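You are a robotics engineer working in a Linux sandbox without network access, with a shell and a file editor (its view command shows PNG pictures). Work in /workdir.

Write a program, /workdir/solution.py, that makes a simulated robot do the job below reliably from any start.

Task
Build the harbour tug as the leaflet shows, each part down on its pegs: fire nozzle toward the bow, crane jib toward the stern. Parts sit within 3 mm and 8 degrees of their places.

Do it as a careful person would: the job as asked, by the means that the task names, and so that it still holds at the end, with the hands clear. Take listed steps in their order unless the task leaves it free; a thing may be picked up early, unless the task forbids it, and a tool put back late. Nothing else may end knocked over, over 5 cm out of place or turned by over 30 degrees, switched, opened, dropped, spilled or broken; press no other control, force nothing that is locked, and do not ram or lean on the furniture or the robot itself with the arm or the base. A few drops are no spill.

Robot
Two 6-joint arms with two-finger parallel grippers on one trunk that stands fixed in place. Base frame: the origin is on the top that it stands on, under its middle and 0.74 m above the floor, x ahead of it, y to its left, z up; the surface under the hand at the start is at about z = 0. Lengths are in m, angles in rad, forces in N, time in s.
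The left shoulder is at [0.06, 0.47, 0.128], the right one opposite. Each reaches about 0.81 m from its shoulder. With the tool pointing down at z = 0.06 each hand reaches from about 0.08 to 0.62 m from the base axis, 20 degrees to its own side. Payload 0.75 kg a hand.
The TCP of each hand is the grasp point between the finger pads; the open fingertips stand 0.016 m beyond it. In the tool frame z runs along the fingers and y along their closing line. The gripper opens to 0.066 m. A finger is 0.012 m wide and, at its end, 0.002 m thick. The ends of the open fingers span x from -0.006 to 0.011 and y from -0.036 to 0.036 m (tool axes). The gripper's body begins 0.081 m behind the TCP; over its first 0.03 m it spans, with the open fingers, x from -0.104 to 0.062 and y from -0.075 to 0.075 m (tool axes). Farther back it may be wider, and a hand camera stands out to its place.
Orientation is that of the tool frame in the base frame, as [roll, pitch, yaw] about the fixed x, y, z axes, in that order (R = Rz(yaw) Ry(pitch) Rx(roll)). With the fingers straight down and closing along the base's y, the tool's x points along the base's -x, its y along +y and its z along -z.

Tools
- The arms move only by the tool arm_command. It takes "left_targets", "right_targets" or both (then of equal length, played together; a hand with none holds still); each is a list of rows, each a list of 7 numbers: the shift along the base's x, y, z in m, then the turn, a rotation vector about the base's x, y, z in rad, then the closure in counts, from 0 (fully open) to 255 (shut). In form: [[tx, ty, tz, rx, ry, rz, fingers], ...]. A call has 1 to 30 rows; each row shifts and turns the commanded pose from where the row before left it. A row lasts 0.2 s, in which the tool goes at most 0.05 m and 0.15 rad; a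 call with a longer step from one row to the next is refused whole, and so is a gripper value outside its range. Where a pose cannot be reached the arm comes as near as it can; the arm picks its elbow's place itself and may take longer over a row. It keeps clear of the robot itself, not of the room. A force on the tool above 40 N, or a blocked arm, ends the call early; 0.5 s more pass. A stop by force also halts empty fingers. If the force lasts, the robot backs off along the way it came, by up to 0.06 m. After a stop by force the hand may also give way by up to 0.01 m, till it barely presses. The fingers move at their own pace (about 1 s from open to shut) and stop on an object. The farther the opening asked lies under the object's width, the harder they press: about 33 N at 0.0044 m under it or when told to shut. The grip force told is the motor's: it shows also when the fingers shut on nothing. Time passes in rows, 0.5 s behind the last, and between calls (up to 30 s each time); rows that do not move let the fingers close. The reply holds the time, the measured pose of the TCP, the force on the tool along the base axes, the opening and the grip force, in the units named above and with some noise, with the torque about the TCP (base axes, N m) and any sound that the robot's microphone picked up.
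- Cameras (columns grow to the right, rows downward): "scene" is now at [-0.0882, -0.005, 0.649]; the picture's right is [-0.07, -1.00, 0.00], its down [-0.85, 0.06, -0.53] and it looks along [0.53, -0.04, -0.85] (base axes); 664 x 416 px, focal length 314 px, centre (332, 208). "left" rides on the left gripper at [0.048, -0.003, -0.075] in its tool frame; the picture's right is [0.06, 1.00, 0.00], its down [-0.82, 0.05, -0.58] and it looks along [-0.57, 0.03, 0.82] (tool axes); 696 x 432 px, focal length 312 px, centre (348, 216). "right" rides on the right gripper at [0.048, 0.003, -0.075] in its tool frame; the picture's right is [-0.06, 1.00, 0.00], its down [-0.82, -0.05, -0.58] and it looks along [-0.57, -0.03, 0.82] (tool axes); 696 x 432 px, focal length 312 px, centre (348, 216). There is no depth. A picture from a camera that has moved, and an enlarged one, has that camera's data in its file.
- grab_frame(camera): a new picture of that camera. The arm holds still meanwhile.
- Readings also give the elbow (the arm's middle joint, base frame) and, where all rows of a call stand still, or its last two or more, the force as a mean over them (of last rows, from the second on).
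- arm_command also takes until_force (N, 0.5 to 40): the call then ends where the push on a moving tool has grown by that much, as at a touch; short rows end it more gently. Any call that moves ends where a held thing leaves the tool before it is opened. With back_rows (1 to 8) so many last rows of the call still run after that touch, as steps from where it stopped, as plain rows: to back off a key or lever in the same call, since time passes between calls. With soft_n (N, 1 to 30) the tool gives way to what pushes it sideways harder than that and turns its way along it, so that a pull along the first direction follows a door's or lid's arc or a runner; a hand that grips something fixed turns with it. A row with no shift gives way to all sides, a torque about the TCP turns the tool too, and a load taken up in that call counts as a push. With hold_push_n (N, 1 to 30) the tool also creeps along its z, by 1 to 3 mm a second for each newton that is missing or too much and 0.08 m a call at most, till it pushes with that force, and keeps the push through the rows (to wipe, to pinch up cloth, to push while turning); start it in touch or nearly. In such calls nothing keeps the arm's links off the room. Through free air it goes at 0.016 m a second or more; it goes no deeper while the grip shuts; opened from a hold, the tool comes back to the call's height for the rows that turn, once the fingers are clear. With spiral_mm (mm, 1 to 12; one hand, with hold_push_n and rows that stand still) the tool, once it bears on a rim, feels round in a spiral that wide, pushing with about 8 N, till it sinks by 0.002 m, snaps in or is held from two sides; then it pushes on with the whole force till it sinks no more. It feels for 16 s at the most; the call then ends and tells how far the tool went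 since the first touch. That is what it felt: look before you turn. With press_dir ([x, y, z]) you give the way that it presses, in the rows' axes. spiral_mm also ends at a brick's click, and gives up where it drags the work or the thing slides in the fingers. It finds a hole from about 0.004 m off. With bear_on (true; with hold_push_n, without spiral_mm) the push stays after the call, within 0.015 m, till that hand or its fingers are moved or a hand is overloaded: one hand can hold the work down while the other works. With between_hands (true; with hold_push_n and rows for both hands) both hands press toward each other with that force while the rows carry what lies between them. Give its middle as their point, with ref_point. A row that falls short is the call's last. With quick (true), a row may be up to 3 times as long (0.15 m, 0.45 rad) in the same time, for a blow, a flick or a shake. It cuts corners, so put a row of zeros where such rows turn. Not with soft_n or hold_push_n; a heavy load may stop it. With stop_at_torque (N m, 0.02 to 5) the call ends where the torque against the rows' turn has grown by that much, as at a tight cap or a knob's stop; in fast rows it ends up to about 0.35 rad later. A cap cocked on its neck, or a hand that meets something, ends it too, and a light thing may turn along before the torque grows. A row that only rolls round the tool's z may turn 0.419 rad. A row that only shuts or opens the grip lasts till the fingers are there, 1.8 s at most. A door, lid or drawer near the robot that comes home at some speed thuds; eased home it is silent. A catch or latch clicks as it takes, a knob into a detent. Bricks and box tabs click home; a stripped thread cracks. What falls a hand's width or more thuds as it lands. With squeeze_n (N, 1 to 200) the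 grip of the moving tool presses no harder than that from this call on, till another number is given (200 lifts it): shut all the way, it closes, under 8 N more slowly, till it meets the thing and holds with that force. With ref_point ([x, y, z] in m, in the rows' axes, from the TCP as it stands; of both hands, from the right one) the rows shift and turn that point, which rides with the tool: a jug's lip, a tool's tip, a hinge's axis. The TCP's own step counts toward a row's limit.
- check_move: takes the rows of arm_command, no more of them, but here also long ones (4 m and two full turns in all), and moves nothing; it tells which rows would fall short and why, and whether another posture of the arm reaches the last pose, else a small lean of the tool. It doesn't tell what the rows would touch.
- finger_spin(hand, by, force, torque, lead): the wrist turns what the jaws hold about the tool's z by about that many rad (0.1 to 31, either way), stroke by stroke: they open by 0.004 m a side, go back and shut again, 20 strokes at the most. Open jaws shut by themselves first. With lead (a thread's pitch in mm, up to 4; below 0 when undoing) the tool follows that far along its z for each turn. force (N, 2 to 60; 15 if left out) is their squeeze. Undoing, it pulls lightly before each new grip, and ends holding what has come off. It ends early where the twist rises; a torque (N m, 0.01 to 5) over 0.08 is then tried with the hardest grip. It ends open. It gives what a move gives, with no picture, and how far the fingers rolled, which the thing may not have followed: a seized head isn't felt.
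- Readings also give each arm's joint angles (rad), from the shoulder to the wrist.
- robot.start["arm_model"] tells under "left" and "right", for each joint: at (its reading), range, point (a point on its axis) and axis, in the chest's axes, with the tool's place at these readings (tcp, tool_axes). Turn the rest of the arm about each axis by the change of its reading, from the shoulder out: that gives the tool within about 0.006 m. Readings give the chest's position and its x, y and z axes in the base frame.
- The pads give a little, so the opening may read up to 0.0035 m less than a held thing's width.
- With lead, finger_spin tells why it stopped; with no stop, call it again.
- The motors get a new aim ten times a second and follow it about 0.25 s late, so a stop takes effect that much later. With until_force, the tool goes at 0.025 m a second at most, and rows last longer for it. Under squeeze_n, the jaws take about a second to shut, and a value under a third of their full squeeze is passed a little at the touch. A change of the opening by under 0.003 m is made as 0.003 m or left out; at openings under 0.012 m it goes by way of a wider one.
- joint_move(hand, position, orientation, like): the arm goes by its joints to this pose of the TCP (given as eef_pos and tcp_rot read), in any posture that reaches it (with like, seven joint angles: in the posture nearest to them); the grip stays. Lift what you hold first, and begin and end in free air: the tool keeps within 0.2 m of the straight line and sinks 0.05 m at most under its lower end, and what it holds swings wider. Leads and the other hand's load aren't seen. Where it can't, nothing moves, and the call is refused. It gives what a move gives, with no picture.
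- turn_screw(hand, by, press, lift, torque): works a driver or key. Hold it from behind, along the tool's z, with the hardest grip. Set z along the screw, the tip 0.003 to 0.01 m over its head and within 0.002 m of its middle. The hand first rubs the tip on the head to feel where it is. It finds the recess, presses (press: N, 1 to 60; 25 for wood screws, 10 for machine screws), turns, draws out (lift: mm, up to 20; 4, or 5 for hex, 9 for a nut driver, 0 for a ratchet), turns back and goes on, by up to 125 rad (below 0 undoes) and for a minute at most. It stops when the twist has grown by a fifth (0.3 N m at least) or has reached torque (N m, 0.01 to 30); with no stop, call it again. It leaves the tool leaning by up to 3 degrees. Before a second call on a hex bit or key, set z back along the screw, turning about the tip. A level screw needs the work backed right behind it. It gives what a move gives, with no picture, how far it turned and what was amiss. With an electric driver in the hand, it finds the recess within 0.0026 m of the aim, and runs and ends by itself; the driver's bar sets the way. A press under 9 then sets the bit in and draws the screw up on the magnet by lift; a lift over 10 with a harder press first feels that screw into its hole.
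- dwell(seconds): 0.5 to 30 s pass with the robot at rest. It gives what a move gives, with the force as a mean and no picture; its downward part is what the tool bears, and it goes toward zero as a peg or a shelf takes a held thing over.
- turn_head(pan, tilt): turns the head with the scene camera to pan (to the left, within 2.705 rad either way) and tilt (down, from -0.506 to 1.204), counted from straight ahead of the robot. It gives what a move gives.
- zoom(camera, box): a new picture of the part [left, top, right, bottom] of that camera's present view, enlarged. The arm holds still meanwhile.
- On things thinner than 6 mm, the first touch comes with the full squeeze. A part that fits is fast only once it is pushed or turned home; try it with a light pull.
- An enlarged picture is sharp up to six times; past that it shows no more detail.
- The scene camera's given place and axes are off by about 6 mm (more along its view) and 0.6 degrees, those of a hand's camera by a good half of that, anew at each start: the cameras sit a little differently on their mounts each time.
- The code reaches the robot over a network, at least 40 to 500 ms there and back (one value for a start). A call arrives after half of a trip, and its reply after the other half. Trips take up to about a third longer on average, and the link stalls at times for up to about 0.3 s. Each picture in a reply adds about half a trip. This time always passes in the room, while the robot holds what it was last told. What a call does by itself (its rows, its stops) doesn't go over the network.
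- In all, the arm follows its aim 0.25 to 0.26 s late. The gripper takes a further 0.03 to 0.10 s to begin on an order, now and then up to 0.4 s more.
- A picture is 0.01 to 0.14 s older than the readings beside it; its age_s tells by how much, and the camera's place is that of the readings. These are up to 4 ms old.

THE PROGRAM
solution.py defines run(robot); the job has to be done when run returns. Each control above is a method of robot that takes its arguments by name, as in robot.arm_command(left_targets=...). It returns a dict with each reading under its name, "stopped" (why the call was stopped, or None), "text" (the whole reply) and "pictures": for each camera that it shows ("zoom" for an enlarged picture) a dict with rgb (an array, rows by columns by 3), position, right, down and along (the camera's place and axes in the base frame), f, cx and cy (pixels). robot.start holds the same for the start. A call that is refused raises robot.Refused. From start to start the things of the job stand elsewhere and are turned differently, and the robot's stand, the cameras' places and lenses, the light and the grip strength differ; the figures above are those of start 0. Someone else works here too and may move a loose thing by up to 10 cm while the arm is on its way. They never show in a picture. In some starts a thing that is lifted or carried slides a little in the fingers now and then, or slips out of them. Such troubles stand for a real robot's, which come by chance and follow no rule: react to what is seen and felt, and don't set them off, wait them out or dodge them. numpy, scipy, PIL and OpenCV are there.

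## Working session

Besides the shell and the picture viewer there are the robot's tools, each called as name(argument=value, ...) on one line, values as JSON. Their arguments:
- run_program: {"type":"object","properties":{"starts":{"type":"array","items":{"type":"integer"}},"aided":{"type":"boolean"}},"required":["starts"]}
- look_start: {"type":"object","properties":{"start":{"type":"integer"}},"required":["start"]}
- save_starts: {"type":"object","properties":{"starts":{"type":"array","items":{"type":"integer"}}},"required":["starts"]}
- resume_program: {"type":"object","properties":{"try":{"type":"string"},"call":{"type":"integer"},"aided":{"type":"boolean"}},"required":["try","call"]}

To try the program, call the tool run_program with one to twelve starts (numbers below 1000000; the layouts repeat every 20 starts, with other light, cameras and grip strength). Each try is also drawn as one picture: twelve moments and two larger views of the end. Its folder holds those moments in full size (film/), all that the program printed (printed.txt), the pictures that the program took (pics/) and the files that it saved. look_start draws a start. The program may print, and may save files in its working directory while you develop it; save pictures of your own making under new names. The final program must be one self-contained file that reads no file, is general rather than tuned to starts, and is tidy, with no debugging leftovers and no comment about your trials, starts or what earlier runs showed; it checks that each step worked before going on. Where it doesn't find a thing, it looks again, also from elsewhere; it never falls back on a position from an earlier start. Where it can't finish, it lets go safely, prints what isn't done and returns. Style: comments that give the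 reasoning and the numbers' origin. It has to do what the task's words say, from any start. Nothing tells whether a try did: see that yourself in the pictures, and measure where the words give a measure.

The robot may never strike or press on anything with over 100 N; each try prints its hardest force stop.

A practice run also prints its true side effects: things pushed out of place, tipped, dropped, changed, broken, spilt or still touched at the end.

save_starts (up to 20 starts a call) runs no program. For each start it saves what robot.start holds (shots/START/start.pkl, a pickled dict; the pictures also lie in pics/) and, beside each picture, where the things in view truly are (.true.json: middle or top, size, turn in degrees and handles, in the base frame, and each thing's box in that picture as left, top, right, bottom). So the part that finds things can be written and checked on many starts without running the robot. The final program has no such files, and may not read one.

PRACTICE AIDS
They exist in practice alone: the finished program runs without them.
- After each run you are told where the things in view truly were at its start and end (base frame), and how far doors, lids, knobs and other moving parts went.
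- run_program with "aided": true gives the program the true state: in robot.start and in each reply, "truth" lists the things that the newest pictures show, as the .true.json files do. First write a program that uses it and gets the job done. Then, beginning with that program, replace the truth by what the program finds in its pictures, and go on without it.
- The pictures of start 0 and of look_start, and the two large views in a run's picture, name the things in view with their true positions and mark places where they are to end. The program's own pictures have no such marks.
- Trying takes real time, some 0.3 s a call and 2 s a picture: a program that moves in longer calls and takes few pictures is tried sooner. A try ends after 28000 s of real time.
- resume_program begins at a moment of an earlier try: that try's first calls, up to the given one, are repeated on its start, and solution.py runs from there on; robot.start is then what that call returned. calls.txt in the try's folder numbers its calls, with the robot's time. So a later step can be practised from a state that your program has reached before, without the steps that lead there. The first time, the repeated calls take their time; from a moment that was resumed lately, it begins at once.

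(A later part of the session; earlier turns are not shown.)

```bash
cd /workdir && ls && wc -l src/*.py && cat build.sh && cat src/00_head.py src/10_geometry.py
```

```text
__pycache__
build.sh
dev
pics
runs
shots
solution.py
src
start0
tools
tug.py
   11 src/00_head.py
  251 src/10_geometry.py
    8 src/20_paint.py
  170 src/25_kit.py
  150 src/30_vision.py
   82 src/35_fit.py
   52 src/36_scan.py
  157 src/37_survey.py
  253 src/40_arm.py
   63 src/45_gauge.py
 1197 total
#!/bin/bash
cd /workdir; cat src/*.py > tug.py
"""Builds the harbour tug: twenty parts, each found, picked up and set on its pegs."""

import copy
import functools
import itertools
import math

import cv2
import numpy as np
from scipy.spatial.transform import Rotation

# --------------------------------------------------------------------------
# Rigid motions. Lengths are in mm throughout; only the robot's calls use m.
# --------------------------------------------------------------------------

UP = np.array([0.0, 0.0, 1.0])
DEG = math.pi / 180


def pose(place=(0, 0, 0), turn=None):
    T = np.eye(4)
    T[:3, 3] = place
    if turn is not None:
        T[:3, :3] = turn
    return T


def rotation(vector):
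    return cv2.Rodrigues(np.array(vector, float))[0]


def rotation_vector(R):
    return Rotation.from_matrix(R).as_rotvec()


def upright(x, y, z, yaw=0.0):
    return pose((x, y, z), rotation((0, 0, yaw)))


def raised(T, height):
    return pose((0, 0, height)) @ T


def inverse(T):
    return pose(-T[:3, :3].T @ T[:3, 3], T[:3, :3].T)


def carry(T, points):
    return np.asarray(points) @ T[:3, :3].T + T[:3, 3]


def twist(step):
    """The pose for a shift and a rotation vector."""
    return pose(step[:3], rotation(step[3:]))


def untwist(T):
    return np.concatenate([T[:3, 3], rotation_vector(T[:3, :3])])


def yaw_of(T):
    return math.atan2(T[1, 0] - T[0, 1], T[0, 0] + T[1, 1])


def tilt_of(T):
    return math.acos(np.clip(T[2, 2], -1, 1))


def wrap(angle):
    return (angle + math.pi) % (2 * math.pi) - math.pi


def unit(v):
    v = np.asarray(v, float)
    return v / np.maximum(np.linalg.norm(v, axis=-1, keepdims=True), 1e-12)


def spread(mm, degrees):
    """Covariance of a pose from its standard deviations (one, or one an axis)."""
    sigma = np.concatenate([np.ones(3) * mm, np.ones(3) * DEG * np.array(degrees)])
    return np.diag(sigma ** 2)


def adjoint(T):
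    """Takes a small twist from the frame that T carries into the outer one."""
    A = np.zeros((6, 6))
    A[:3, :3] = A[3:, 3:] = T[:3, :3]
    A[:3, 3:] = np.cross(T[:3, 3], T[:3, :3].T).T
    return A


# --------------------------------------------------------------------------
# Shapes: every piece is a skin over a stack of rings.
# --------------------------------------------------------------------------

def rounded(length, width, radius, z):
    """A level ring: a rectangle whose corners are arcs of four facets."""
    if radius == 0:
        return np.array([[sx * length / 2, sy * width / 2, z]
                         for sx, sy in ((1, 1), (-1, 1), (-1, -1), (1, -1))])
    return np.array([
        [sx * (length / 2 - radius) + radius * math.cos(a),
         sy * (width / 2 - radius) + radius * math.sin(a), z]
        for k, (sx, sy) in enumerate(((1, 1), (-1, 1), (-1, -1), (1, -1)))
        for a in (k + np.arange(5) / 4) * math.pi / 2])


def loft(paint, rings, at=(0, 0, 0)):
    """Rings are (length, width, corner radius, z), from the bottom up."""
    return paint, np.array([rounded(*ring) for ring in rings]) + at


def block(paint, length, width, z0, z1, radius=0, bevel=0, at=(0, 0, 0)):
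    rings = [(length, width, radius, z0), (length, width, radius, z1 - bevel)]
    if bevel:
        rings.append((length - 2 * bevel, width - 2 * bevel,
                      radius and max(radius - bevel, 0.2), z1))
    return loft(paint, rings, at)


def lathe(paint, profile, at=(0, 0, 0), axis=(0, 0, 1), facets=16):
    """A turned piece; the profile is (radius, distance along the axis)."""
    axis = unit(axis)
    u = unit(np.cross((0, 1, 0) if abs(axis[1]) < 0.9 else (0, 0, 1), axis))
    angles = np.arange(facets)[:, None] * 2 * math.pi / facets
    circle = np.cos(angles) * u + np.sin(angles) * np.cross(axis, u)
    return paint, np.array([r * circle + h * axis + at for r, h in profile])


class Shape:
    """The edges, faces and convex solids of a list of (paint, rings) pieces.

    With `solids`, only so many of the first pieces hide what is behind them.
    """

    def __init__(self, pieces, solids=None):
        self.pieces = pieces
        ends, sides, quads, normals, paints = [], [], [], [], []
        self.solids = []
        first = 0
        for number, (paint, rings) in enumerate(pieces):
            levels, n = rings.shape[:2]
            ahead = np.roll(rings, -1, axis=1)
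            walls = np.stack([rings[:-1], ahead[:-1], ahead[1:], rings[1:]], 2)
            # Each cap is a fan of triangles, kept as quads with a double corner.
            low, high = (np.broadcast_to(r.mean(0), r.shape) for r in rings[[0, -1]])
            faces = np.concatenate([np.stack([low, low, ahead[0], rings[0]], 1)[None], walls,
                                    np.stack([rings[-1], ahead[-1], high, high], 1)[None]])
            normal = unit(np.cross(faces[:, :, 2] - faces[:, :, 0], faces[:, :, 3] - faces[:, :, 1]))
            index = first + np.arange((levels + 1) * n).reshape(levels + 1, n)
            ends += [np.stack([rings, ahead], 2), np.stack([rings[:-1], rings[1:]], 2)]
            sides += [np.stack([index[:-1], index[1:]], 2),
                      np.stack([np.roll(index, 1, axis=1), index], 2)[1:-1]]
            quads.append(faces.reshape(-1, 4, 3))
            normals.append(normal.reshape(-1, 3))
            paints += [PAINT_INDEX[paint]] * index.size
            first += index.size
            if solids is None or number < solids:
                self._cut_into_solids(rings, faces, normal)
        self.ends = np.concatenate([e.reshape(-1, 2, 3) for e in ends])
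        self.sides = np.concatenate([s.reshape(-1, 2) for s in sides])
        self.quads = np.concatenate(quads)
        self.normals = np.concatenate(normals)
        self.paints = np.array(paints)
        self.middles = self.quads.mean(1)
        a, b = self.sides.T
        self.convex = np.sum((self.middles[b] - self.middles[a]) * self.normals[a], 1) < 1e-6
        # Facets of a round piece meet at 22.5 degrees and are shaded smoothly.
        self.sharp = np.sum(self.normals[a] * self.normals[b], 1) < math.cos(27 * DEG)
        self.corners = np.concatenate([rings.reshape(-1, 3) for _, rings in pieces])
        self.low, self.high = self.corners.min(0), self.corners.max(0)
        self.middle = (self.low + self.high) / 2
        self.radius = np.linalg.norm(self.corners - self.middle, axis=1).max()

    def _cut_into_solids(self, rings, faces, normal):
        """Cuts a piece at its waists, so that each length of it is convex."""
        middle = faces[:, 0].mean(1)
        waists = [k for k in range(1, len(rings) - 1)
                  if (middle[k + 1] - middle[k]) @ normal[k, 0] > 1e-6]
        cuts = [0] + waists + [len(rings) - 1]
        for lo, hi in zip(cuts, cuts[1:]):
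            n = np.concatenate([normal[lo + 1:hi + 1].reshape(-1, 3), normal[[0, -1], 0]])
            points = rings[lo:hi + 1].reshape(-1, 3)
            centre = points.mean(0)
            self.solids.append((n, (points @ n.T).max(0), centre,
                                np.linalg.norm(points - centre, axis=1).max()))

    def hides(self, eye, points, margin=-0.05):
        """Which points lie behind or in this shape, grown by the margin.

        The default shrinks it a hair, so that it doesn't hide its own edges.
        """
        hidden = np.zeros(len(points), bool)
        rays = points - eye
        length = np.linalg.norm(rays, axis=1)
        for n, offset, centre, radius in self.solids:
            to = centre - eye
            along = np.minimum(rays @ to / length, length)
            miss = to @ to - 2 * along * (rays @ to) / length + along ** 2
            near = np.flatnonzero((miss < (radius + 2 * abs(margin)) ** 2) & ~hidden)
            if len(near):
                rate = rays[near] @ n.T
                rate[np.abs(rate) < 1e-9] = 1e-9
                t = (offset + margin - n @ eye) / rate
                enter = np.where(rate < 0, t, 0).max(1)
                hidden[near] = enter < np.where(rate > 0, t, 1).min(1).clip(max=1)
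        return hidden

    def distance(self, points):
        """How far outside the shape the points lie, at least."""
        return np.min([(points @ n.T - offset).max(1) for n, offset, _, _ in self.solids], 0)

    def cloud(self):
        """Points all over the shape: 3 mm apart on a part, more on larger things."""
        spacing = max(3, self.radius / 25)
        points = []
        for a, b, c, d in self.quads:
            s, t = (np.linspace(0, 1, 2 + int(np.linalg.norm(side, axis=1).max() / spacing))
                    for side in ((b - a, c - d), (d - a, c - b)))
            s, t = s[:, None], t[:, None, None]
            points.append(((1 - t) * (a + s * (b - a)) + t * (d + s * (c - d))).reshape(-1, 3))
        points = np.vstack(points)
        return points[np.unique((points / spacing * 1.5).round(), axis=0, return_index=True)[1]]

    def outline(self, eye, step):
        """Points, about a step apart, on the edges that face the eye.

        Gives the points, their edges, their places along these (0 to 1), the
        face on the inner side of each, and whether they are on a silhouette.
        """
        front = np.sum((eye - self.middles) * self.normals, 1) > 0
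        a, b = front[self.sides].T
        rim = (a != b) & self.convex
        edges = np.flatnonzero(rim | (a & b & self.sharp))
        span = self.ends[edges, 1] - self.ends[edges, 0]
        sight = unit(self.ends[edges, 0] - eye)
        seen = np.linalg.norm(np.cross(span, sight), axis=1)
        total = np.cumsum(seen)
        marks = np.arange(step / 2, total[-1], step)
        k = np.searchsorted(total, marks)
        share = 1 - (total[k] - marks) / seen[k]
        edge = edges[k]
        points = self.ends[edge, 0] + share[:, None] * span[k]
        face = np.where(a[edge], *self.sides[edge].T)
        return points, edge, share, face, rim[edge]

    def surface(self, eye, count):
        """About so many points, spread evenly over the faces that the eye sees."""
        q = self.quads
        area = np.linalg.norm(np.cross(q[:, 2] - q[:, 0], q[:, 3] - q[:, 1]), axis=1)
        seen = area * np.sum(unit(eye - self.middles) * self.normals, 1).clip(min=0)
        total = np.cumsum(seen)
        k = np.arange(count) + 0.5
        face = np.searchsorted(total, k / count * total[-1])
        # The R2 low-discrepancy sequence, kept a little off the faces' borders.
        s, t = (0.1 + 0.8 * (k * c % 1)[:, None] for c in (0.7548777, 0.5698403))
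        q = q[face]
        points = (1 - t) * ((1 - s) * q[:, 0] + s * q[:, 1]) + t * ((1 - s) * q[:, 3] + s * q[:, 2])
        return points, face
```

```bash
cd /workdir && cat src/20_paint.py src/25_kit.py
```

```text
# The colour of each paint on a face that looks up, where the mat and the
# table together have a brightness of 155.
PAINTS = {
    "yellow": (150, 118, 38), "orange": (208, 102, 42), "red": (165, 42, 38), "blue": (48, 76, 118),
    "brown": (138, 96, 60), "tan": (172, 150, 105), "white": (210, 206, 200), "grey": (128, 130, 131),
    "black": (54, 55, 54), "peg": (163, 163, 165), "roofing": (153, 156, 153), "glass": (35, 55, 65)}
PAINT_INDEX = {name: k for k, name in enumerate(PAINTS)}
# --------------------------------------------------------------------------
# The kit, as measured in close-up pictures. Each part's origin is the middle
# of its underside, and its x points to the bow once it is built in.
# --------------------------------------------------------------------------

PEG_HEIGHT = 7
DECK_HEIGHT = 66
BOTH = (1, -1)


def foot(paint, length, width, height=10):
    return block(paint, length, width, 0, height, 2, 0.6)


def peg(length, width, x=0, y=0, z=0):
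    return block("peg", length, width, 0, PEG_HEIGHT, bevel=1.3, at=(x, y, z))


def hull_ring(inset, z):
    """The deck's border: two superelliptic ends joined by straight sides."""
    a = np.linspace(0, math.pi / 2, 17)
    c, s = np.cos(a).clip(min=0), np.sin(a)
    bow = np.c_[49.2 + (140.8 - inset) * c ** 0.829, (66.1 - inset) * s ** 1.143]
    stern = np.c_[-128.7 - (61.3 - inset) * c ** 0.747, (66.1 - inset) * s ** 0.747]
    port = np.vstack([bow, stern[::-1]])
    ring = np.vstack([port, port[-2:0:-1] * (1, -1)])
    return np.c_[ring, np.full(len(ring), z)]


HULL_PEGS = [peg(12, 18, -158), peg(7, 24, -114), peg(12, 26, -70), peg(11, 9, -60, 48),
             peg(19, 8, -70, -48), peg(16, 16, -10), peg(10, 10, 70), peg(9, 20, 130),
             *[peg(13, 6, -140, 44 * s) for s in BOTH], *[peg(16, 7, 30, 48 * s) for s in BOTH],
             lathe("peg", [(4, 0), (4, 5.7), (2.7, 7)], (168, 0, 0))]
RAIL = ("black", np.array([hull_ring(0, -2), hull_ring(0, 0.4), hull_ring(3.5, 0.4), hull_ring(3.5, 0)]))
HULL = Shape(HULL_PEGS + [RAIL], solids=len(HULL_PEGS))

SHAPES = {name: Shape(pieces) for name, pieces in {
    "bollard": [
        foot("yellow", 22, 13),
        *[lathe("black", [(3.2, 9.5), (3.2, 17.6), (4.2, 18.6), (4.2, 19)], (6 * s, 0, 0)) for s in BOTH]],
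    "deck hatch": [
        foot("brown", 26, 32, 12),
        *[block("black", 21, 0.6, 11, 12.05, at=(0, y, 0)) for y in (-9, -3, 3, 9)]],
    "towing post": [
        foot("black", 15, 38),
        *[lathe("black", [(4.5, 9.5), (4.5, 27)], (0, 11 * s, 0)) for s in BOTH],
        lathe("black", [(3, -19), (3, 19)], (0, 0, 20), (0, 1, 0))],
    "towing winch": [
        foot("blue", 28, 44),
        *[lathe("blue", [(12, 17), (12, 21)], (0, 0, 18), (0, s, 0)) for s in BOTH],
        lathe("tan", [(8.6, -17), (8.6, 17)], (0, 0, 18), (0, 1, 0))],
    "capstan": [
        lathe("grey", [(7.5, 0), (7.5, 11), (6, 12.1), (4.5, 15), (4.7, 18), (7, 20), (5, 22)])],
    "anchor windlass": [
        foot("grey", 18, 36), block("grey", 14, 10, 9.5, 22.5, 2, 0.8),
        *[lathe("black", [(6, 5), (4, 9), (4, 13), (6, 17)], (0, 0, 16), (0, s, 0)) for s in BOTH]],
    "crane post": [
        foot("orange", 20, 16), block("orange", 16, 13, 9.5, 36, 3), peg(10, 7, z=36)],
    "lifeboat": [
        foot("grey", 30, 15),
        loft("orange", [(33, 10.5, 4, 9.5), (46, 19, 9, 18), (32, 10, 4, 23)])],
    "life raft": [
        foot("grey", 26, 14),
        lathe("white", [(3.8, -13), (6.5, -11), (6.5, 11), (3.8, 13)], (0, 0, 15), (1, 0, 0)),
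        *[lathe("red", [(6.6, -1), (6.6, 1)], (6 * s, 0, 15), (1, 0, 0)) for s in BOTH]],
    "deckhouse": [
        block("white", 130, 52, 0, 26, 5, 0.6), block("roofing", 120, 44, 25, 26.2),
        peg(22, 12, 10, 0, 26), peg(8, 6, 54, 0, 26), *[peg(10, 6, -50, 15 * s, 26) for s in BOTH],
        block("brown", 11.3, 52.3, 1.5, 22, at=(-44.4, 0, 0)),
        *[lathe("glass", [(3.2, -26.15), (3.2, 26.15)], (x, 0, 16), (0, 1, 0)) for x in (-20, 0, 20, 40)]],
    "crane jib": [
        foot("orange", 28, 15, 14),
        lathe("orange", [(3.5, 0), (2.2, 40.3)], (-11, 0, 9.3), (-1, 0, 0.32), facets=6),
        block("black", 2, 2, 14, 21, at=(-48.3, 0, 0))],
    "wheelhouse": [
        block("white", 42, 40, 0, 25, 3, 0.6), peg(20, 14, z=25),
        *[block("glass", 9.4, 40.3, 11.7, 22, at=(11.5 * k, 0, 0)) for k in (-1, 0, 1)],
        *[block("glass", 42.3, 9.4, 11.7, 22, at=(0, 11.5 * k, 0)) for k in (-1, 0, 1)]],
    "fire nozzle": [
        foot("red", 15, 14, 12), lathe("red", [(4, 11), (4, 19), (2, 21)]),
        lathe("red", [(2.7, 0), (2.7, 10.8), (1.6, 17.8)], (0, 0, 18), (1, 0, 0.4))],
    "smoke stack": [
        block("yellow", 20, 15, 0, 26, 5), block("black", 20, 15, 26, 35, 5, 1.1),
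        *[lathe("grey", [(2.6, 34), (2.6, 40)], (4 * s, 0, 0)) for s in BOTH]],
    "roof": [block("red", 50, 46, 0, 10, 5, 0.6), peg(10, 7, z=10)],
    "mast": [
        foot("white", 18, 18, 11), loft("white", [(13, 13, 2, 10.5), (12, 12, 2, 44)]), peg(6, 9, z=44),
        block("white", 3, 38, 36.3, 39), *[block("yellow", 3, 3, 39, 42, at=(0, 17 * s, 0)) for s in BOTH]],
    "radar": [foot("blue", 14, 16, 11), block("blue", 6, 38, 11.5, 16, 1, 0.5)],
}.items()}

# The leaflet's steps 2 to 7: the part, what it stands on, and where on that.
LEAFLET = [
    ("bollard", "hull", (-140, 44, 0)), ("bollard", "hull", (-140, -44, 0)),
    ("deck hatch", "hull", (-158, 0, 0)), ("towing post", "hull", (-114, 0, 0)),
    ("towing winch", "hull", (-70, 0, 0)),
    ("capstan", "hull", (168, 0, 0)), ("anchor windlass", "hull", (130, 0, 0)),
    ("crane post", "hull", (-60, 48, 0)), ("lifeboat", "hull", (-70, -48, 0)),
    ("life raft", "hull", (30, 48, 0)), ("life raft", "hull", (30, -48, 0)),
    ("deckhouse", "hull", (30, 0, 0)), ("crane jib", "crane post", (0, 0, 36)),
    ("wheelhouse", "deckhouse", (10, 0, 26)), ("fire nozzle", "deckhouse", (54, 0, 26)),
    ("smoke stack", "deckhouse", (-50, 15, 26)), ("smoke stack", "deckhouse", (-50, -15, 26)),
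    ("roof", "wheelhouse", (0, 0, 25)), ("mast", "roof", (0, 0, 10)), ("radar", "mast", (0, 0, 44))]

# These have a front and a back; the others look the same after a half turn.
ONE_WAY = {"deckhouse", "crane jib", "fire nozzle"}

# The leaflets are A3 cards that lean back; the origin is the middle of the foot.
CARD_WIDTH, CARD_HEIGHT, CARD_LEAN = 420, 297, 30 * DEG


def on_card(across, upward):
    return np.stack(np.broadcast_arrays(upward * math.sin(CARD_LEAN), across, upward * math.cos(CARD_LEAN)), -1)


def card_border(inset):
    share = np.linspace(0.03, 0.97, 14)
    return np.vstack([*(on_card((share - 0.5) * CARD_WIDTH, up) for up in (inset, CARD_HEIGHT - inset)),
                      *(on_card(s * (CARD_WIDTH / 2 - inset), share * CARD_HEIGHT) for s in BOTH)])


CARD = Shape([("white", np.array([
    [on_card(s * CARD_WIDTH / 2, up) + (back, 0, 0) for s, back in ((1, deep), (1, 0), (-1, 0), (-1, deep))]
    for up, deep in ((0, 150), (CARD_HEIGHT, 1))]))])

# What stands in the way of hands and eyes: the hull on its stand, and the
# robot's own post and arm bases.
HULL_BODY = Shape([("black", np.array([hull_ring(0, z)[::2] for z in (-DECK_HEIGHT, 0)])),
                   block("brown", 324, 104, -DECK_HEIGHT, 14 - DECK_HEIGHT)])
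ROBOT_BODY = Shape([
    lathe("black", [(52, 0), (52, 50), (42, 130)]), lathe("black", [(20, 0), (20, 430)], (0, 0, 100), (-0.25, 0, 1)),
    *[piece for s in BOTH for piece in (
        block("black", 204, 204, 0, 8, 84, at=(60, 470 * s, 0)),
        lathe("black", [(68, 0), (68, 80), (40, 150)], (60, 470 * s, 0)),
        block("black", 140, 108, 0, 60, at=(-80, 470 * s, 0)))]])

# The corners of the part of the table on which the kit is looked for.
TABLE = ((-70, -880), (640, 640))

TIP_REACH = 16    # from the TCP to the fingertips
TIP_X = 4         # the tips' middle lies this far to the camera's side


# Sections through a finger: its span in the tool's x, its inner and outer
# faces beyond half the opening, and the distance from the tip.
FINGER = [(-22, 24, 7, 28, 92), (-27, 29, 7, 28, 72), (-17.7, 17.9, 4.5, 22.5, 46), (-1, 9, -0.13, 1.42, 0)]


def finger_pieces(gap, sections):
    return [("black", np.array([
        [[x, s * (gap / 2 + y), TIP_REACH - back] for x, y in ((x1, y1), (x0, y1), (x0, y0), (x1, y0))[::s]]
        for x0, x1, y0, y1, back in sections])) for s in BOTH]


def fingertips(gap):
    """The last 46 mm of both fingers, which are true enough to be fitted."""
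    shape = Shape(finger_pieces(gap, FINGER[2:]))
    # The real fingers go on where this model is cut off: no edge shows there.
    cut = shape.ends[:, :, 2].max(1) < TIP_REACH - 45
    shape.sharp &= ~cut
    shape.convex &= ~cut
    return shape


@functools.lru_cache(maxsize=None)
def hand(gap):
    """The fingers, their rail, the camera, the box opposite it and the wrist."""
    return Shape(finger_pieces(gap, FINGER) + [
        block("black", 54, 154, -105, -74, at=(5, 0, 0)), block("black", 38, 24, -97, -72, at=(44, 0, 0)),
        block("black", 98, 60, -145, -95, at=(-71, 0, 0)), block("black", 74, 64, -215, -100, at=(-5, 0, 0))])
```

```bash
cd /workdir && cat src/30_vision.py src/35_fit.py
```

```text
# --------------------------------------------------------------------------
# Vision: shapes are fitted to pictures by their edges.
# --------------------------------------------------------------------------

class Picture:
    """A picture with its lens; `read` is the camera's pose as the robot gives it."""

    def __init__(self, data):
        self.rgb = np.asarray(data["rgb"], np.float32)
        self.f = float(data["f"])
        # The robot counts from the picture's corner, arrays from a pixel's middle.
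        self.centre = np.array([data["cx"], data["cy"]], float) - 0.5
        self.size = np.array(self.rgb.shape[1::-1])
        axes = np.array([data["right"], data["down"], data["along"]], float).T
        self.read = pose(1000 * np.array(data["position"]), Rotation.from_matrix(axes).as_matrix())
        self._blurred = {}

    def project(self, points):
        """Pixels of points that are given in the camera's frame."""
        points = np.asarray(points)
        return self.f * points[..., :2] / np.maximum(points[..., 2:], 1) + self.centre

    def ray(self, pixel):
        return np.append((np.asarray(pixel) - self.centre) / self.f, 1)

    def inside(self, pixels, border=2):
        return np.all((pixels >= border) & (pixels <= self.size - 1 - border), axis=-1)

    def box_round(self, points, border):
        """A box of this picture's shape round the points; zooms are sharp up to six times."""
        pixels = self.project(points).clip(0, self.size) + 0.5
        low, high = pixels.min(0), pixels.max(0)
        half = self.size / 2 * np.clip(border * np.max((high - low) / self.size), 1 / 6, 1)
        middle = np.clip((low + high) / 2, half, self.size - half)
        return np.concatenate([middle - half, middle + half]).tolist()

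    def with_pixels(self, rgb, corner):
        """The same view with other pixels, whose top left is this pixel here."""
        other = copy.copy(self)
        other.rgb, other.size, other._blurred = rgb, np.array(rgb.shape[1::-1]), {}
        other.centre = self.centre - corner
        return other

    def crop(self, pixels, border):
        low = (pixels.min(0) - border).clip(0, self.size - 8).astype(int)
        high = (pixels.max(0) + border).clip(low + 8, self.size).astype(int)
        return self.with_pixels(self.rgb[low[1]:high[1], low[0]:high[0]], low)

    def colours(self, pixels, blur):
        """The colours at a 2-D array of pixels, blurred by so many pixels."""
        blur = round(max(blur, 0.5) * 4) / 4
        if blur not in self._blurred:
            self._blurred[blur] = cv2.GaussianBlur(self.rgb, (0, 0), blur)
        return cv2.remap(self._blurred[blur], pixels.astype(np.float32), None,
                         cv2.INTER_LINEAR, borderMode=cv2.BORDER_REPLICATE)


def stitch(wide, tiles):
    """Joins enlarged tiles of a wide picture, each brought to that one's exposure."""
    corners = np.array([tiles[0].centre - tile.centre for tile in tiles]).round().astype(int)
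    low = corners.min(0)
    rgb = np.zeros((*(corners.max(0) - low + tiles[0].size)[::-1], 3), np.float32)
    for tile, (u, v) in zip(tiles, corners - low):
        same = wide.crop(wide.project([tile.ray((0, 0)) * 9, tile.ray(tile.size) * 9]), 0)
        rgb[v:v + tile.size[1], u:u + tile.size[0]] = tile.rgb * same.rgb.mean((0, 1)) / tile.rgb.mean((0, 1))
    return tiles[0].with_pixels(rgb, low)


def hidden_by(things, points, margin):
    """Which points (camera frame) the things, each a (shape, pose), cover."""
    hidden = np.zeros(len(points), bool)
    for shape, T in things:
        back = inverse(T)
        hidden |= shape.hides(back[:3, 3], carry(back, points), margin)
    return hidden


class Edges:
    """The visible edge points of a shape at the pose T in a camera's frame."""

    def __init__(self, shape, T, picture, step, covers=(), margin=0.7):
        eye = inverse(T)[:3, 3]
        points, edge, share, face, rim = shape.outline(eye, step)
        seen = carry(T, points)
        keep = np.flatnonzero((seen[:, 2] > 20) & picture.inside(picture.project(seen), 3))
        keep = keep[~shape.hides(eye, points[keep])]
        keep = keep[~hidden_by(covers, seen[keep], margin)]
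        self.picture = picture
        self.points, self.edge, self.share = points[keep], edge[keep], share[keep]
        self.rim, self.paint = rim[keep], shape.paints[face[keep]]
        self.pixels = picture.project(seen[keep])
        self.scale = picture.f / seen[keep, 2]
        span = unit(shape.ends[self.edge, 1] - shape.ends[self.edge, 0])
        self.along = unit(picture.project(carry(T, self.points + 0.1 * span)) - self.pixels)
        self.out = self.along[:, ::-1] * (1, -1)
        inner = shape.middles[face[keep]] - self.points
        inner -= span * np.sum(inner * span, 1, keepdims=True)
        inward = picture.project(carry(T, self.points + 0.1 * unit(inner))) - self.pixels
        self.out[np.sum(inward * self.out, 1) > 0] *= -1

    def offsets(self, T):
        """How far each point has moved outward at the pose T, in pixels."""
        return np.sum((self.picture.project(carry(T, self.points)) - self.pixels) * self.out, 1)

    def slopes(self, T):
        """The change of the offsets with a small twist in the shape's frame."""
        seen = carry(T, self.points)
        depth = seen[:, 2:]
        pull = np.hstack([self.out, -np.sum(self.out * seen[:, :2], 1, keepdims=True) / depth])
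        pull = (self.picture.f / depth * pull) @ T[:3, :3]
        return np.hstack([pull, np.cross(self.points, pull)])

    def search(self, reach, blur):
        """Finds the picture's edges within a reach (pixels) across each point.

        Keeps the best few for each point: their offsets and their strengths.
        """
        pitch = max(0.5, blur / 1.5)
        half = int(reach / pitch) + 3
        ticks = np.arange(-half, half + 1) * pitch
        across = self.pixels[:, None] + ticks[:, None] * self.out[:, None]
        side = self.along[:, None] * max(1.0, 1.2 * blur)
        before, middle, after = (self.picture.colours(across + k * side, blur) for k in (-1, 0, 1))
        colour = (before + middle + after) / 3
        rise = np.linalg.norm(colour[:, 2:] - colour[:, :-2], axis=2) / (2 * pitch)
        drift = np.linalg.norm(after - before, axis=2)[:, 2:-2] / (2 * max(1.0, 1.2 * blur))
        left, peak, right = rise[:, :-2], rise[:, 1:-1], rise[:, 2:]
        place = ticks[2:-2] + pitch * (left - right) / np.minimum(2 * (left - 2 * peak + right), -1e-6)
        # A step's height is its steepest rise times 2.5 widths of its blur,
        # of which the lens gives about 0.8 pixels. An edge that runs askew
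        # to the shape's is something else's.
        height = (peak - drift).clip(min=0) * 2.5 * math.hypot(blur, 0.8)
        contrast = height / (colour[:, 2:-2].mean(2) + 40)
        strength = contrast ** 2 / (contrast ** 2 + 0.15 ** 2)
        strength *= (peak > left) & (peak >= right) & self.picture.inside(across[:, 2:-2], 1)
        best = np.argsort(-strength, axis=1)[:, :5]
        self.found = np.take_along_axis(place, best, 1).clip(-2 * reach, 2 * reach)
        self.strength = np.take_along_axis(strength, best, 1)

    def match(self, T, sigma):
        """Shares each point out among the edges near it, or none of them.

        Gives each point's mean miss in pixels and the weight that it has.
        """
        miss = self.found - self.offsets(T)[:, None]
        likely = self.strength * np.exp(-0.5 * (miss / sigma) ** 2)
        total = likely.sum(1)
        return (likely * miss).sum(1) / (total + 1e-9), total / (total + 0.15)


def edge_maps(picture, shrink):
    """For each of 12 directions, how clearly an edge crosses it at each pixel."""
    image = cv2.resize(cv2.GaussianBlur(picture.rgb, (0, 0), 0.7 / shrink), None,
                       fx=shrink, fy=shrink, interpolation=cv2.INTER_AREA)
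    gx, gy = (cv2.Sobel(image, cv2.CV_32F, *d) / 8 for d in ((1, 0), (0, 1)))
    level = (image.mean(2) + 40) ** 2
    xx, xy, yy = ((a * b).sum(2) / level for a, b in ((gx, gx), (gx, gy), (gy, gy)))
    rise = [np.sqrt((xx * c * c + 2 * xy * c * s + yy * s * s).clip(min=0))
            for c, s in ((math.cos(a), math.sin(a)) for a in np.arange(12) * math.pi / 12)]
    steps = [3 * (rise[k] - rise[k - 6]).clip(min=0) for k in range(12)]
    return [g * g / (g * g + 0.2 ** 2) for g in steps]


def slide(shape, picture, poses, reach, grain, covers=()):
    """Slides the outline at each pose over the picture, up to a reach (mm).

    The grain (mm) is the step of that search. Gives (score, pose, its number), best first.
    """
    middle = carry(poses[0], shape.middle)
    shrink = min(1.0, max(middle[2], 50) / picture.f / grain)
    half = int(reach * shrink * picture.f / max(middle[2], 50)) + 1
    maps = [np.pad(m, half + 1) for m in edge_maps(picture, shrink)]
    found = []
    for number, T in enumerate(poses):
        edges = Edges(shape, T, picture, max(1.0, shape.radius / 40), covers)
        if len(edges.points) < 10:
            continue
        cells = np.round((edges.pixels + 0.5) * shrink + 0.5).astype(int)
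        ways = np.round(np.arctan2(*edges.out.T[::-1]) * 12 / math.pi).astype(int) % 12
        score = sum(maps[k][v:v + 2 * half + 1, u:u + 2 * half + 1]
                    for (u, v), k in zip(cells, ways)) / (len(cells) + 20)
        shift = (np.array(np.unravel_index(score.argmax(), score.shape))[::-1] - half) / shrink
        was = picture.project(carry(T, edges.points.mean(0)))
        swing = np.cross(unit(picture.ray(was)), unit(picture.ray(was + shift)))
        found.append((float(score.max()), pose(turn=rotation(swing)) @ T, number))
    return sorted(found, key=lambda item: -item[0])


class Fit:
    """A shape's pose in a camera's frame, refined on the edges in its pictures.

    `guess` and `doubt` (a covariance in the shape's frame) are what is known
    beforehand. The search begins at `start`, taken to be good to `rough` mm.
    `quality` is the share of the outline that has an edge under it.
    """

    FINEST = 0.12   # mm; the models are about that true
    RUN = 5.0       # mm of edge that count as one measurement

    def __init__(self, shape, pictures, guess, doubt, covers=(), start=None, rough=1.0):
        self.shape, self.pictures, self.covers = shape, pictures, covers
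        self.T = guess if start is None else start
        step = min(1.0, max(0.5, shape.radius / 50))
        trust = np.linalg.inv(doubt)
        rounds = max(2, math.ceil(math.log(rough / self.FINEST) / math.log(1.8)) + 1)
        for sigma in np.geomspace(rough, self.FINEST, rounds):
            views = []
            for picture in pictures:
                edges = Edges(shape, self.T, picture, step * max(1, sigma), covers)
                if len(edges.points) >= 8:
                    width = max(sigma * np.median(edges.scale), 0.5)
                    edges.search(3 * width + 1, np.clip(0.4 * width, 0.6, 3))
                    views.append((edges, width))
            for _ in range(4):
                normal = trust.copy()
                pull = -trust @ untwist(inverse(guess) @ self.T)
                weights = [np.zeros(0)]
                for edges, width in views:
                    miss, weight = edges.match(self.T, width)
                    weights.append(weight)
                    slopes = edges.slopes(self.T)
                    # While the search is rough, it must be free to follow the edges.
                    weight = weight * step / self.RUN / width ** 2 * sigma / self.FINEST
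                    normal += slopes.T @ (slopes * weight[:, None])
                    pull += slopes.T @ (weight * miss)
                self.T = self.T @ twist(np.linalg.solve(normal, pull))
        weights = np.concatenate(weights)
        self.doubt = np.linalg.inv(normal)
        self.length = len(weights) * step / len(pictures)
        self.quality = weights.sum() / (len(weights) + 10)
```

```bash
cd /workdir && cat src/36_scan.py src/37_survey.py
```

```text
def grid(xs, ys, z):
    return np.array([(x, y, z) for x in xs for y in ys], np.float32)


def scan(level, picture, camera, inner, outer, places, yaws):
    """Tries an outline at every place and yaw, as pairs of points astride it.

    A pair counts for it where the level is 0.1 or more higher at the inner
    point. Gives each place's best score, from -1 to 1, and the yaw of that.
    """
    view = inverse(camera).astype(np.float32)
    origins = carry(view, places)[:, None]
    scores = []
    for yaw in yaws:
        turn = (view[:3, :3] @ rotation((0, 0, yaw))).astype(np.float32)
        within, without = (cv2.remap(level, picture.project(origins + points @ turn.T).astype(np.float32), None,
                                     cv2.INTER_LINEAR, borderValue=math.nan) for points in (inner, outer))
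        scores.append(np.nan_to_num(np.tanh((within - without) / 0.1)).mean(1))
    return np.max(scores, 0), np.asarray(yaws)[np.argmax(scores, 0)]


def scan_for_hull(picture, camera):
    """The rough pose of the deck, which is greener than the mat and the table."""
    red, green, blue = np.log(cv2.GaussianBlur(picture.rgb, (0, 0), 1) + 10).transpose(2, 0, 1)
    level = 0.5 * np.minimum(green - red, green - blue)
    inner, outer = (hull_ring(inset, 0)[::2] for inset in (14, -8))
    places = grid(range(100, 520, 10), range(-500, 400, 10), DECK_HEIGHT)
    scores, yaws = scan(level, picture, camera, inner, outer, places, np.arange(0, 360, 4) * DEG)
    return upright(*places[scores.argmax()], yaws[scores.argmax()]), scores.max()


def scan_for_cards(picture, camera):
    """The standing leaflets, as (score, pose): their paper is the brightest thing about."""
    # Closing wipes out the lines that are printed near a card's border.
    level = cv2.morphologyEx(np.log(picture.rgb.mean(2) + 10), cv2.MORPH_CLOSE, np.ones((3, 3)))
    places = grid(range(380, 640, 4), range(-700, 800, 5), 0)
    scores, yaws = scan(level, picture, camera, card_border(4), card_border(-4), places, np.arange(-9, 10, 1.5) * DEG)
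    found = []
    while scores.max() > 0.3:
        k = scores.argmax()
        found.append((scores[k], upright(*places[k], yaws[k])))
        scores[np.abs(places[:, 1] - places[k, 1]) < 0.95 * CARD_WIDTH] = 0
    return found


def scan_for_wall(picture, camera):
    """The y of the wall on the right, from the dark crease along its foot, and a score."""
    line = grid(range(200, 620, 10), [0], 0)
    places = grid([0], range(-1000, -560, 3), 0)
    scores = scan(np.log(picture.rgb.mean(2) + 10), picture, camera, line + (0, 9, 0), line - (0, 3, 0), places, [0])[0]
    return places[scores.argmax(), 1], scores.max()


# --------------------------------------------------------------------------
# Finding loose parts: spots that stand out, each tried with every shape.
# --------------------------------------------------------------------------

def tints(rgb):
    """Redness, yellowness and log brightness: shade changes only the last."""
    top = rgb.max(-1) + 10.0
    return np.stack([(rgb[..., 0] - rgb[..., 1]) / top, (rgb[..., 1] - rgb[..., 2]) / top, np.log(top)], -1)


PAINT_TINTS = tints(np.array(list(PAINTS.values()), float)) - (0, 0, math.log(165))


def likeness(seen, paint):
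    """0 to 1; casts and shadows shift the hue by about 0.12, the brightness by 0.4."""
    return np.exp(-0.5 * np.sum(((seen - paint) / (0.12, 0.15, 0.4)) ** 2, -1))


def paint_match(shape, T, picture, light, covers):
    """How well the colours inside a shape's outline suit its paints."""
    eye = inverse(T)[:3, 3]
    points, face = shape.surface(eye, 120)
    seen = carry(T, points)
    pixels = picture.project(seen)
    keep = picture.inside(pixels) & ~shape.hides(eye, points) & ~hidden_by(covers, seen, 0.7)
    colours = tints(picture.colours(pixels[None], 0.5)[0]) - (0, 0, light)
    # Upright faces are darker by 0.4.
    paints = PAINT_TINTS[shape.paints[face]] - np.outer(1 - np.abs(shape.normals[face, 2]), (0, 0, 0.4))
    return likeness(colours, paints)[keep].sum() / (keep.sum() + 3)


def standing(shape, camera, T, like):
    """The pose `like`, shifted level until its middle lies in line with that of T (camera frame)."""
    middle, ray = carry(like, shape.middle), camera[:3, :3] @ carry(T, shape.middle)
    return pose(camera[:3, 3] + ray * (middle[2] - camera[2, 3]) / ray[2] - middle) @ like


class Sighting:
    """The best fit of a part near some poses (true frame), up to a reach (mm) off them."""

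    def __init__(self, name, picture, camera, poses, reach, covers, light):
        self.name, shape, view = name, SHAPES[name], inverse(camera)
        middle = carry(view @ poses[0], shape.middle)
        picture = picture.crop(picture.project(middle[None]), (shape.radius + reach + 4) * 1.3 * picture.f / middle[2])
        self.pose, self.quality, self.paint, self.length = poses[0], 0, 0, 0
        tried = slide(shape, picture, [view @ T for T in poses], reach, 0.7, covers)
        for score, T, k in tried[:2]:
            if score < 0.33:
                break
            T = view @ standing(shape, camera, T, poses[k])
            fit = Fit(shape, [picture], T, spread((3, 3, 1), (0.3, 0.3, 5)), covers, rough=1.0)
            if fit.quality > self.quality:
                self.pose, self.quality, self.length = camera @ fit.T, fit.quality, fit.length
                self.paint = paint_match(shape, fit.T, picture, light, covers)

    @property
    def good(self):
        """The right shape has a quality of about 0.7, the best wrong one under 0.5."""
        return self.quality > 0.55 and self.paint > 0.33 and self.length > 5 * SHAPES[self.name].radius


class Survey:
    """Searches a picture for loose parts, leaving out what the known things cover."""

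    def __init__(self, picture, camera, known):
        self.picture, self.camera = picture, camera
        self.covers = [(shape, inverse(camera) @ T) for shape, T in known]
        half = cv2.resize(picture.rgb, None, fx=0.5, fy=0.5, interpolation=cv2.INTER_AREA)
        self.tints = tints(cv2.GaussianBlur(half, (0, 0), 0.8))
        ground = tints(cv2.medianBlur(half.clip(0, 255).astype(np.uint8), 61).astype(np.float32))
        # At the mat's border, a pixel may be like the ground a little way off.
        # Shadows only darken, so a darker pixel must differ by more.
        steps = [self.tints - np.roll(ground, shift, (0, 1)) for shift in ((0, 0), (10, 0), (-10, 0), (0, 10), (0, -10))]
        odd = np.min([np.sum((step / np.where(step < (-9, -9, 0), 0.3, (0.1, 0.1, 0.15))) ** 2, -1) for step in steps], 0) > 1
        v, u = np.indices(odd.shape)
        self.depth, places = self.meet(np.stack([u, v], -1), 10)
        self.open = ((self.depth > 0) & (self.depth < 1300) & np.all((places > TABLE[0]) & (places < TABLE[1]), -1)
                     & (half.max(2) > 0)).astype(np.uint8)
        for shape, T in self.covers:
            self.blot(self.open, shape, T)
        self.light = np.median(ground[..., 2][self.open > 0]) if self.open.any() else 0
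        self.odd = cv2.morphologyEx(odd * self.open, cv2.MORPH_OPEN, np.ones((2, 2)))

    def meet(self, cells, height):
        """The depths at which these half-size pixels see a level, and the places there."""
        slopes = (2 * cells + 0.5 - self.picture.centre) / self.picture.f
        rays = slopes @ self.camera[:3, :2].T + self.camera[:3, 2]
        depth = (height - self.camera[2, 3]) / np.minimum(rays[..., 2], -1e-3)
        return depth, self.camera[:2, 3] + depth[..., None] * rays[..., :2]

    def blot(self, mask, shape, T):
        """Clears a shape's image, and two pixels round it, from a half-size mask."""
        for _, rings in shape.pieces:
            seen = carry(T, rings.reshape(-1, 3))
            seen = seen[seen[:, 2] > 10]
            if len(seen) > 2:
                border = cv2.convexHull((self.picture.project(seen) / 2).round().astype(np.int32))
                cv2.fillConvexPoly(mask, border, 0)
                cv2.polylines(mask, [border], True, 0, 5)

    def spots(self, odd):
        """The cells of each spot that is big enough to be some of a part (50 square mm)."""
        count, labels = cv2.connectedComponents(cv2.morphologyEx(odd, cv2.MORPH_CLOSE, np.ones((7, 7))))
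        cells = np.argwhere(odd)[:, ::-1]
        labels = labels[odd > 0]
        spots = []
        for spot in (cells[labels == k] for k in range(1, count)):
            # A large one may be several things that touch: it is cut into squares of 70 mm at most.
            share = (spot - spot.min(0)) / (np.ptp(spot, axis=0) + 1)
            square = (share * np.ceil(np.ptp(spot, axis=0) * self.pitch(spot) / 70)).astype(int) @ (1, 100)
            spots += [spot[square == k] for k in np.unique(square)]
        return spots

    def pitch(self, cells):
        return 2 * self.depth[cells[0, 1], cells[0, 0]] / self.picture.f if len(cells) else 0

    def try_spot(self, cells, names):
        colours = self.tints[cells[:, 1], cells[:, 0]] - (0, 0, self.light - 0.2)
        area = (likeness(colours[:, None], PAINT_TINTS) > 0.4).sum(0) * self.pitch(cells) ** 2
        centre, radius = cv2.minEnclosingCircle(cells.astype(np.float32))
        radius *= self.pitch(cells)
        found = []
        for name in names:
            shape = SHAPES[name]
            place = self.meet(np.array(centre), shape.middle[2])[1]
            face = shape.surface(self.camera[:3, 3] - (*place, 0), 60)[1]
            need = np.bincount(shape.paints[face], minlength=len(PAINTS)) / 60 * shape.radius ** 2
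            if np.minimum(need, area).sum() < 0.3 * need.sum():
                continue
            turn = 360 if name in ONE_WAY else 180
            poses = [upright(*place, 0, yaw) @ pose(-shape.middle * (1, 1, 0))
                     for yaw in np.arange(0, turn * DEG, 2.5 / shape.radius)]
            sighting = Sighting(name, self.picture, self.camera, poses, abs(radius - shape.radius) + 6, self.covers, self.light)
            found.append(sighting)
        return found

    def parts(self, names):
        """Sightings of the named parts. What one leaves of its spot is tried again."""
        found, waiting = [], self.spots(self.odd)
        while waiting:
            cells = waiting.pop()
            cells = cells[self.odd[cells[:, 1], cells[:, 0]] > 0]
            if len(cells) * self.pitch(cells) ** 2 < 50:
                continue
            good = [sighting for sighting in self.try_spot(cells, names) if sighting.good]
            if good:
                best = max(good, key=lambda sighting: (sighting.quality - 0.45) * sighting.paint * sighting.length)
                found.append(best)
                self.covers.append((SHAPES[best.name], inverse(self.camera) @ best.pose))
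                self.blot(self.odd, *self.covers[-1])
                rest = np.zeros_like(self.odd)
                rest[cells[:, 1], cells[:, 0]] = self.odd[cells[:, 1], cells[:, 0]]
                if rest.sum() < len(cells):
                    waiting += self.spots(rest)
        return found
```

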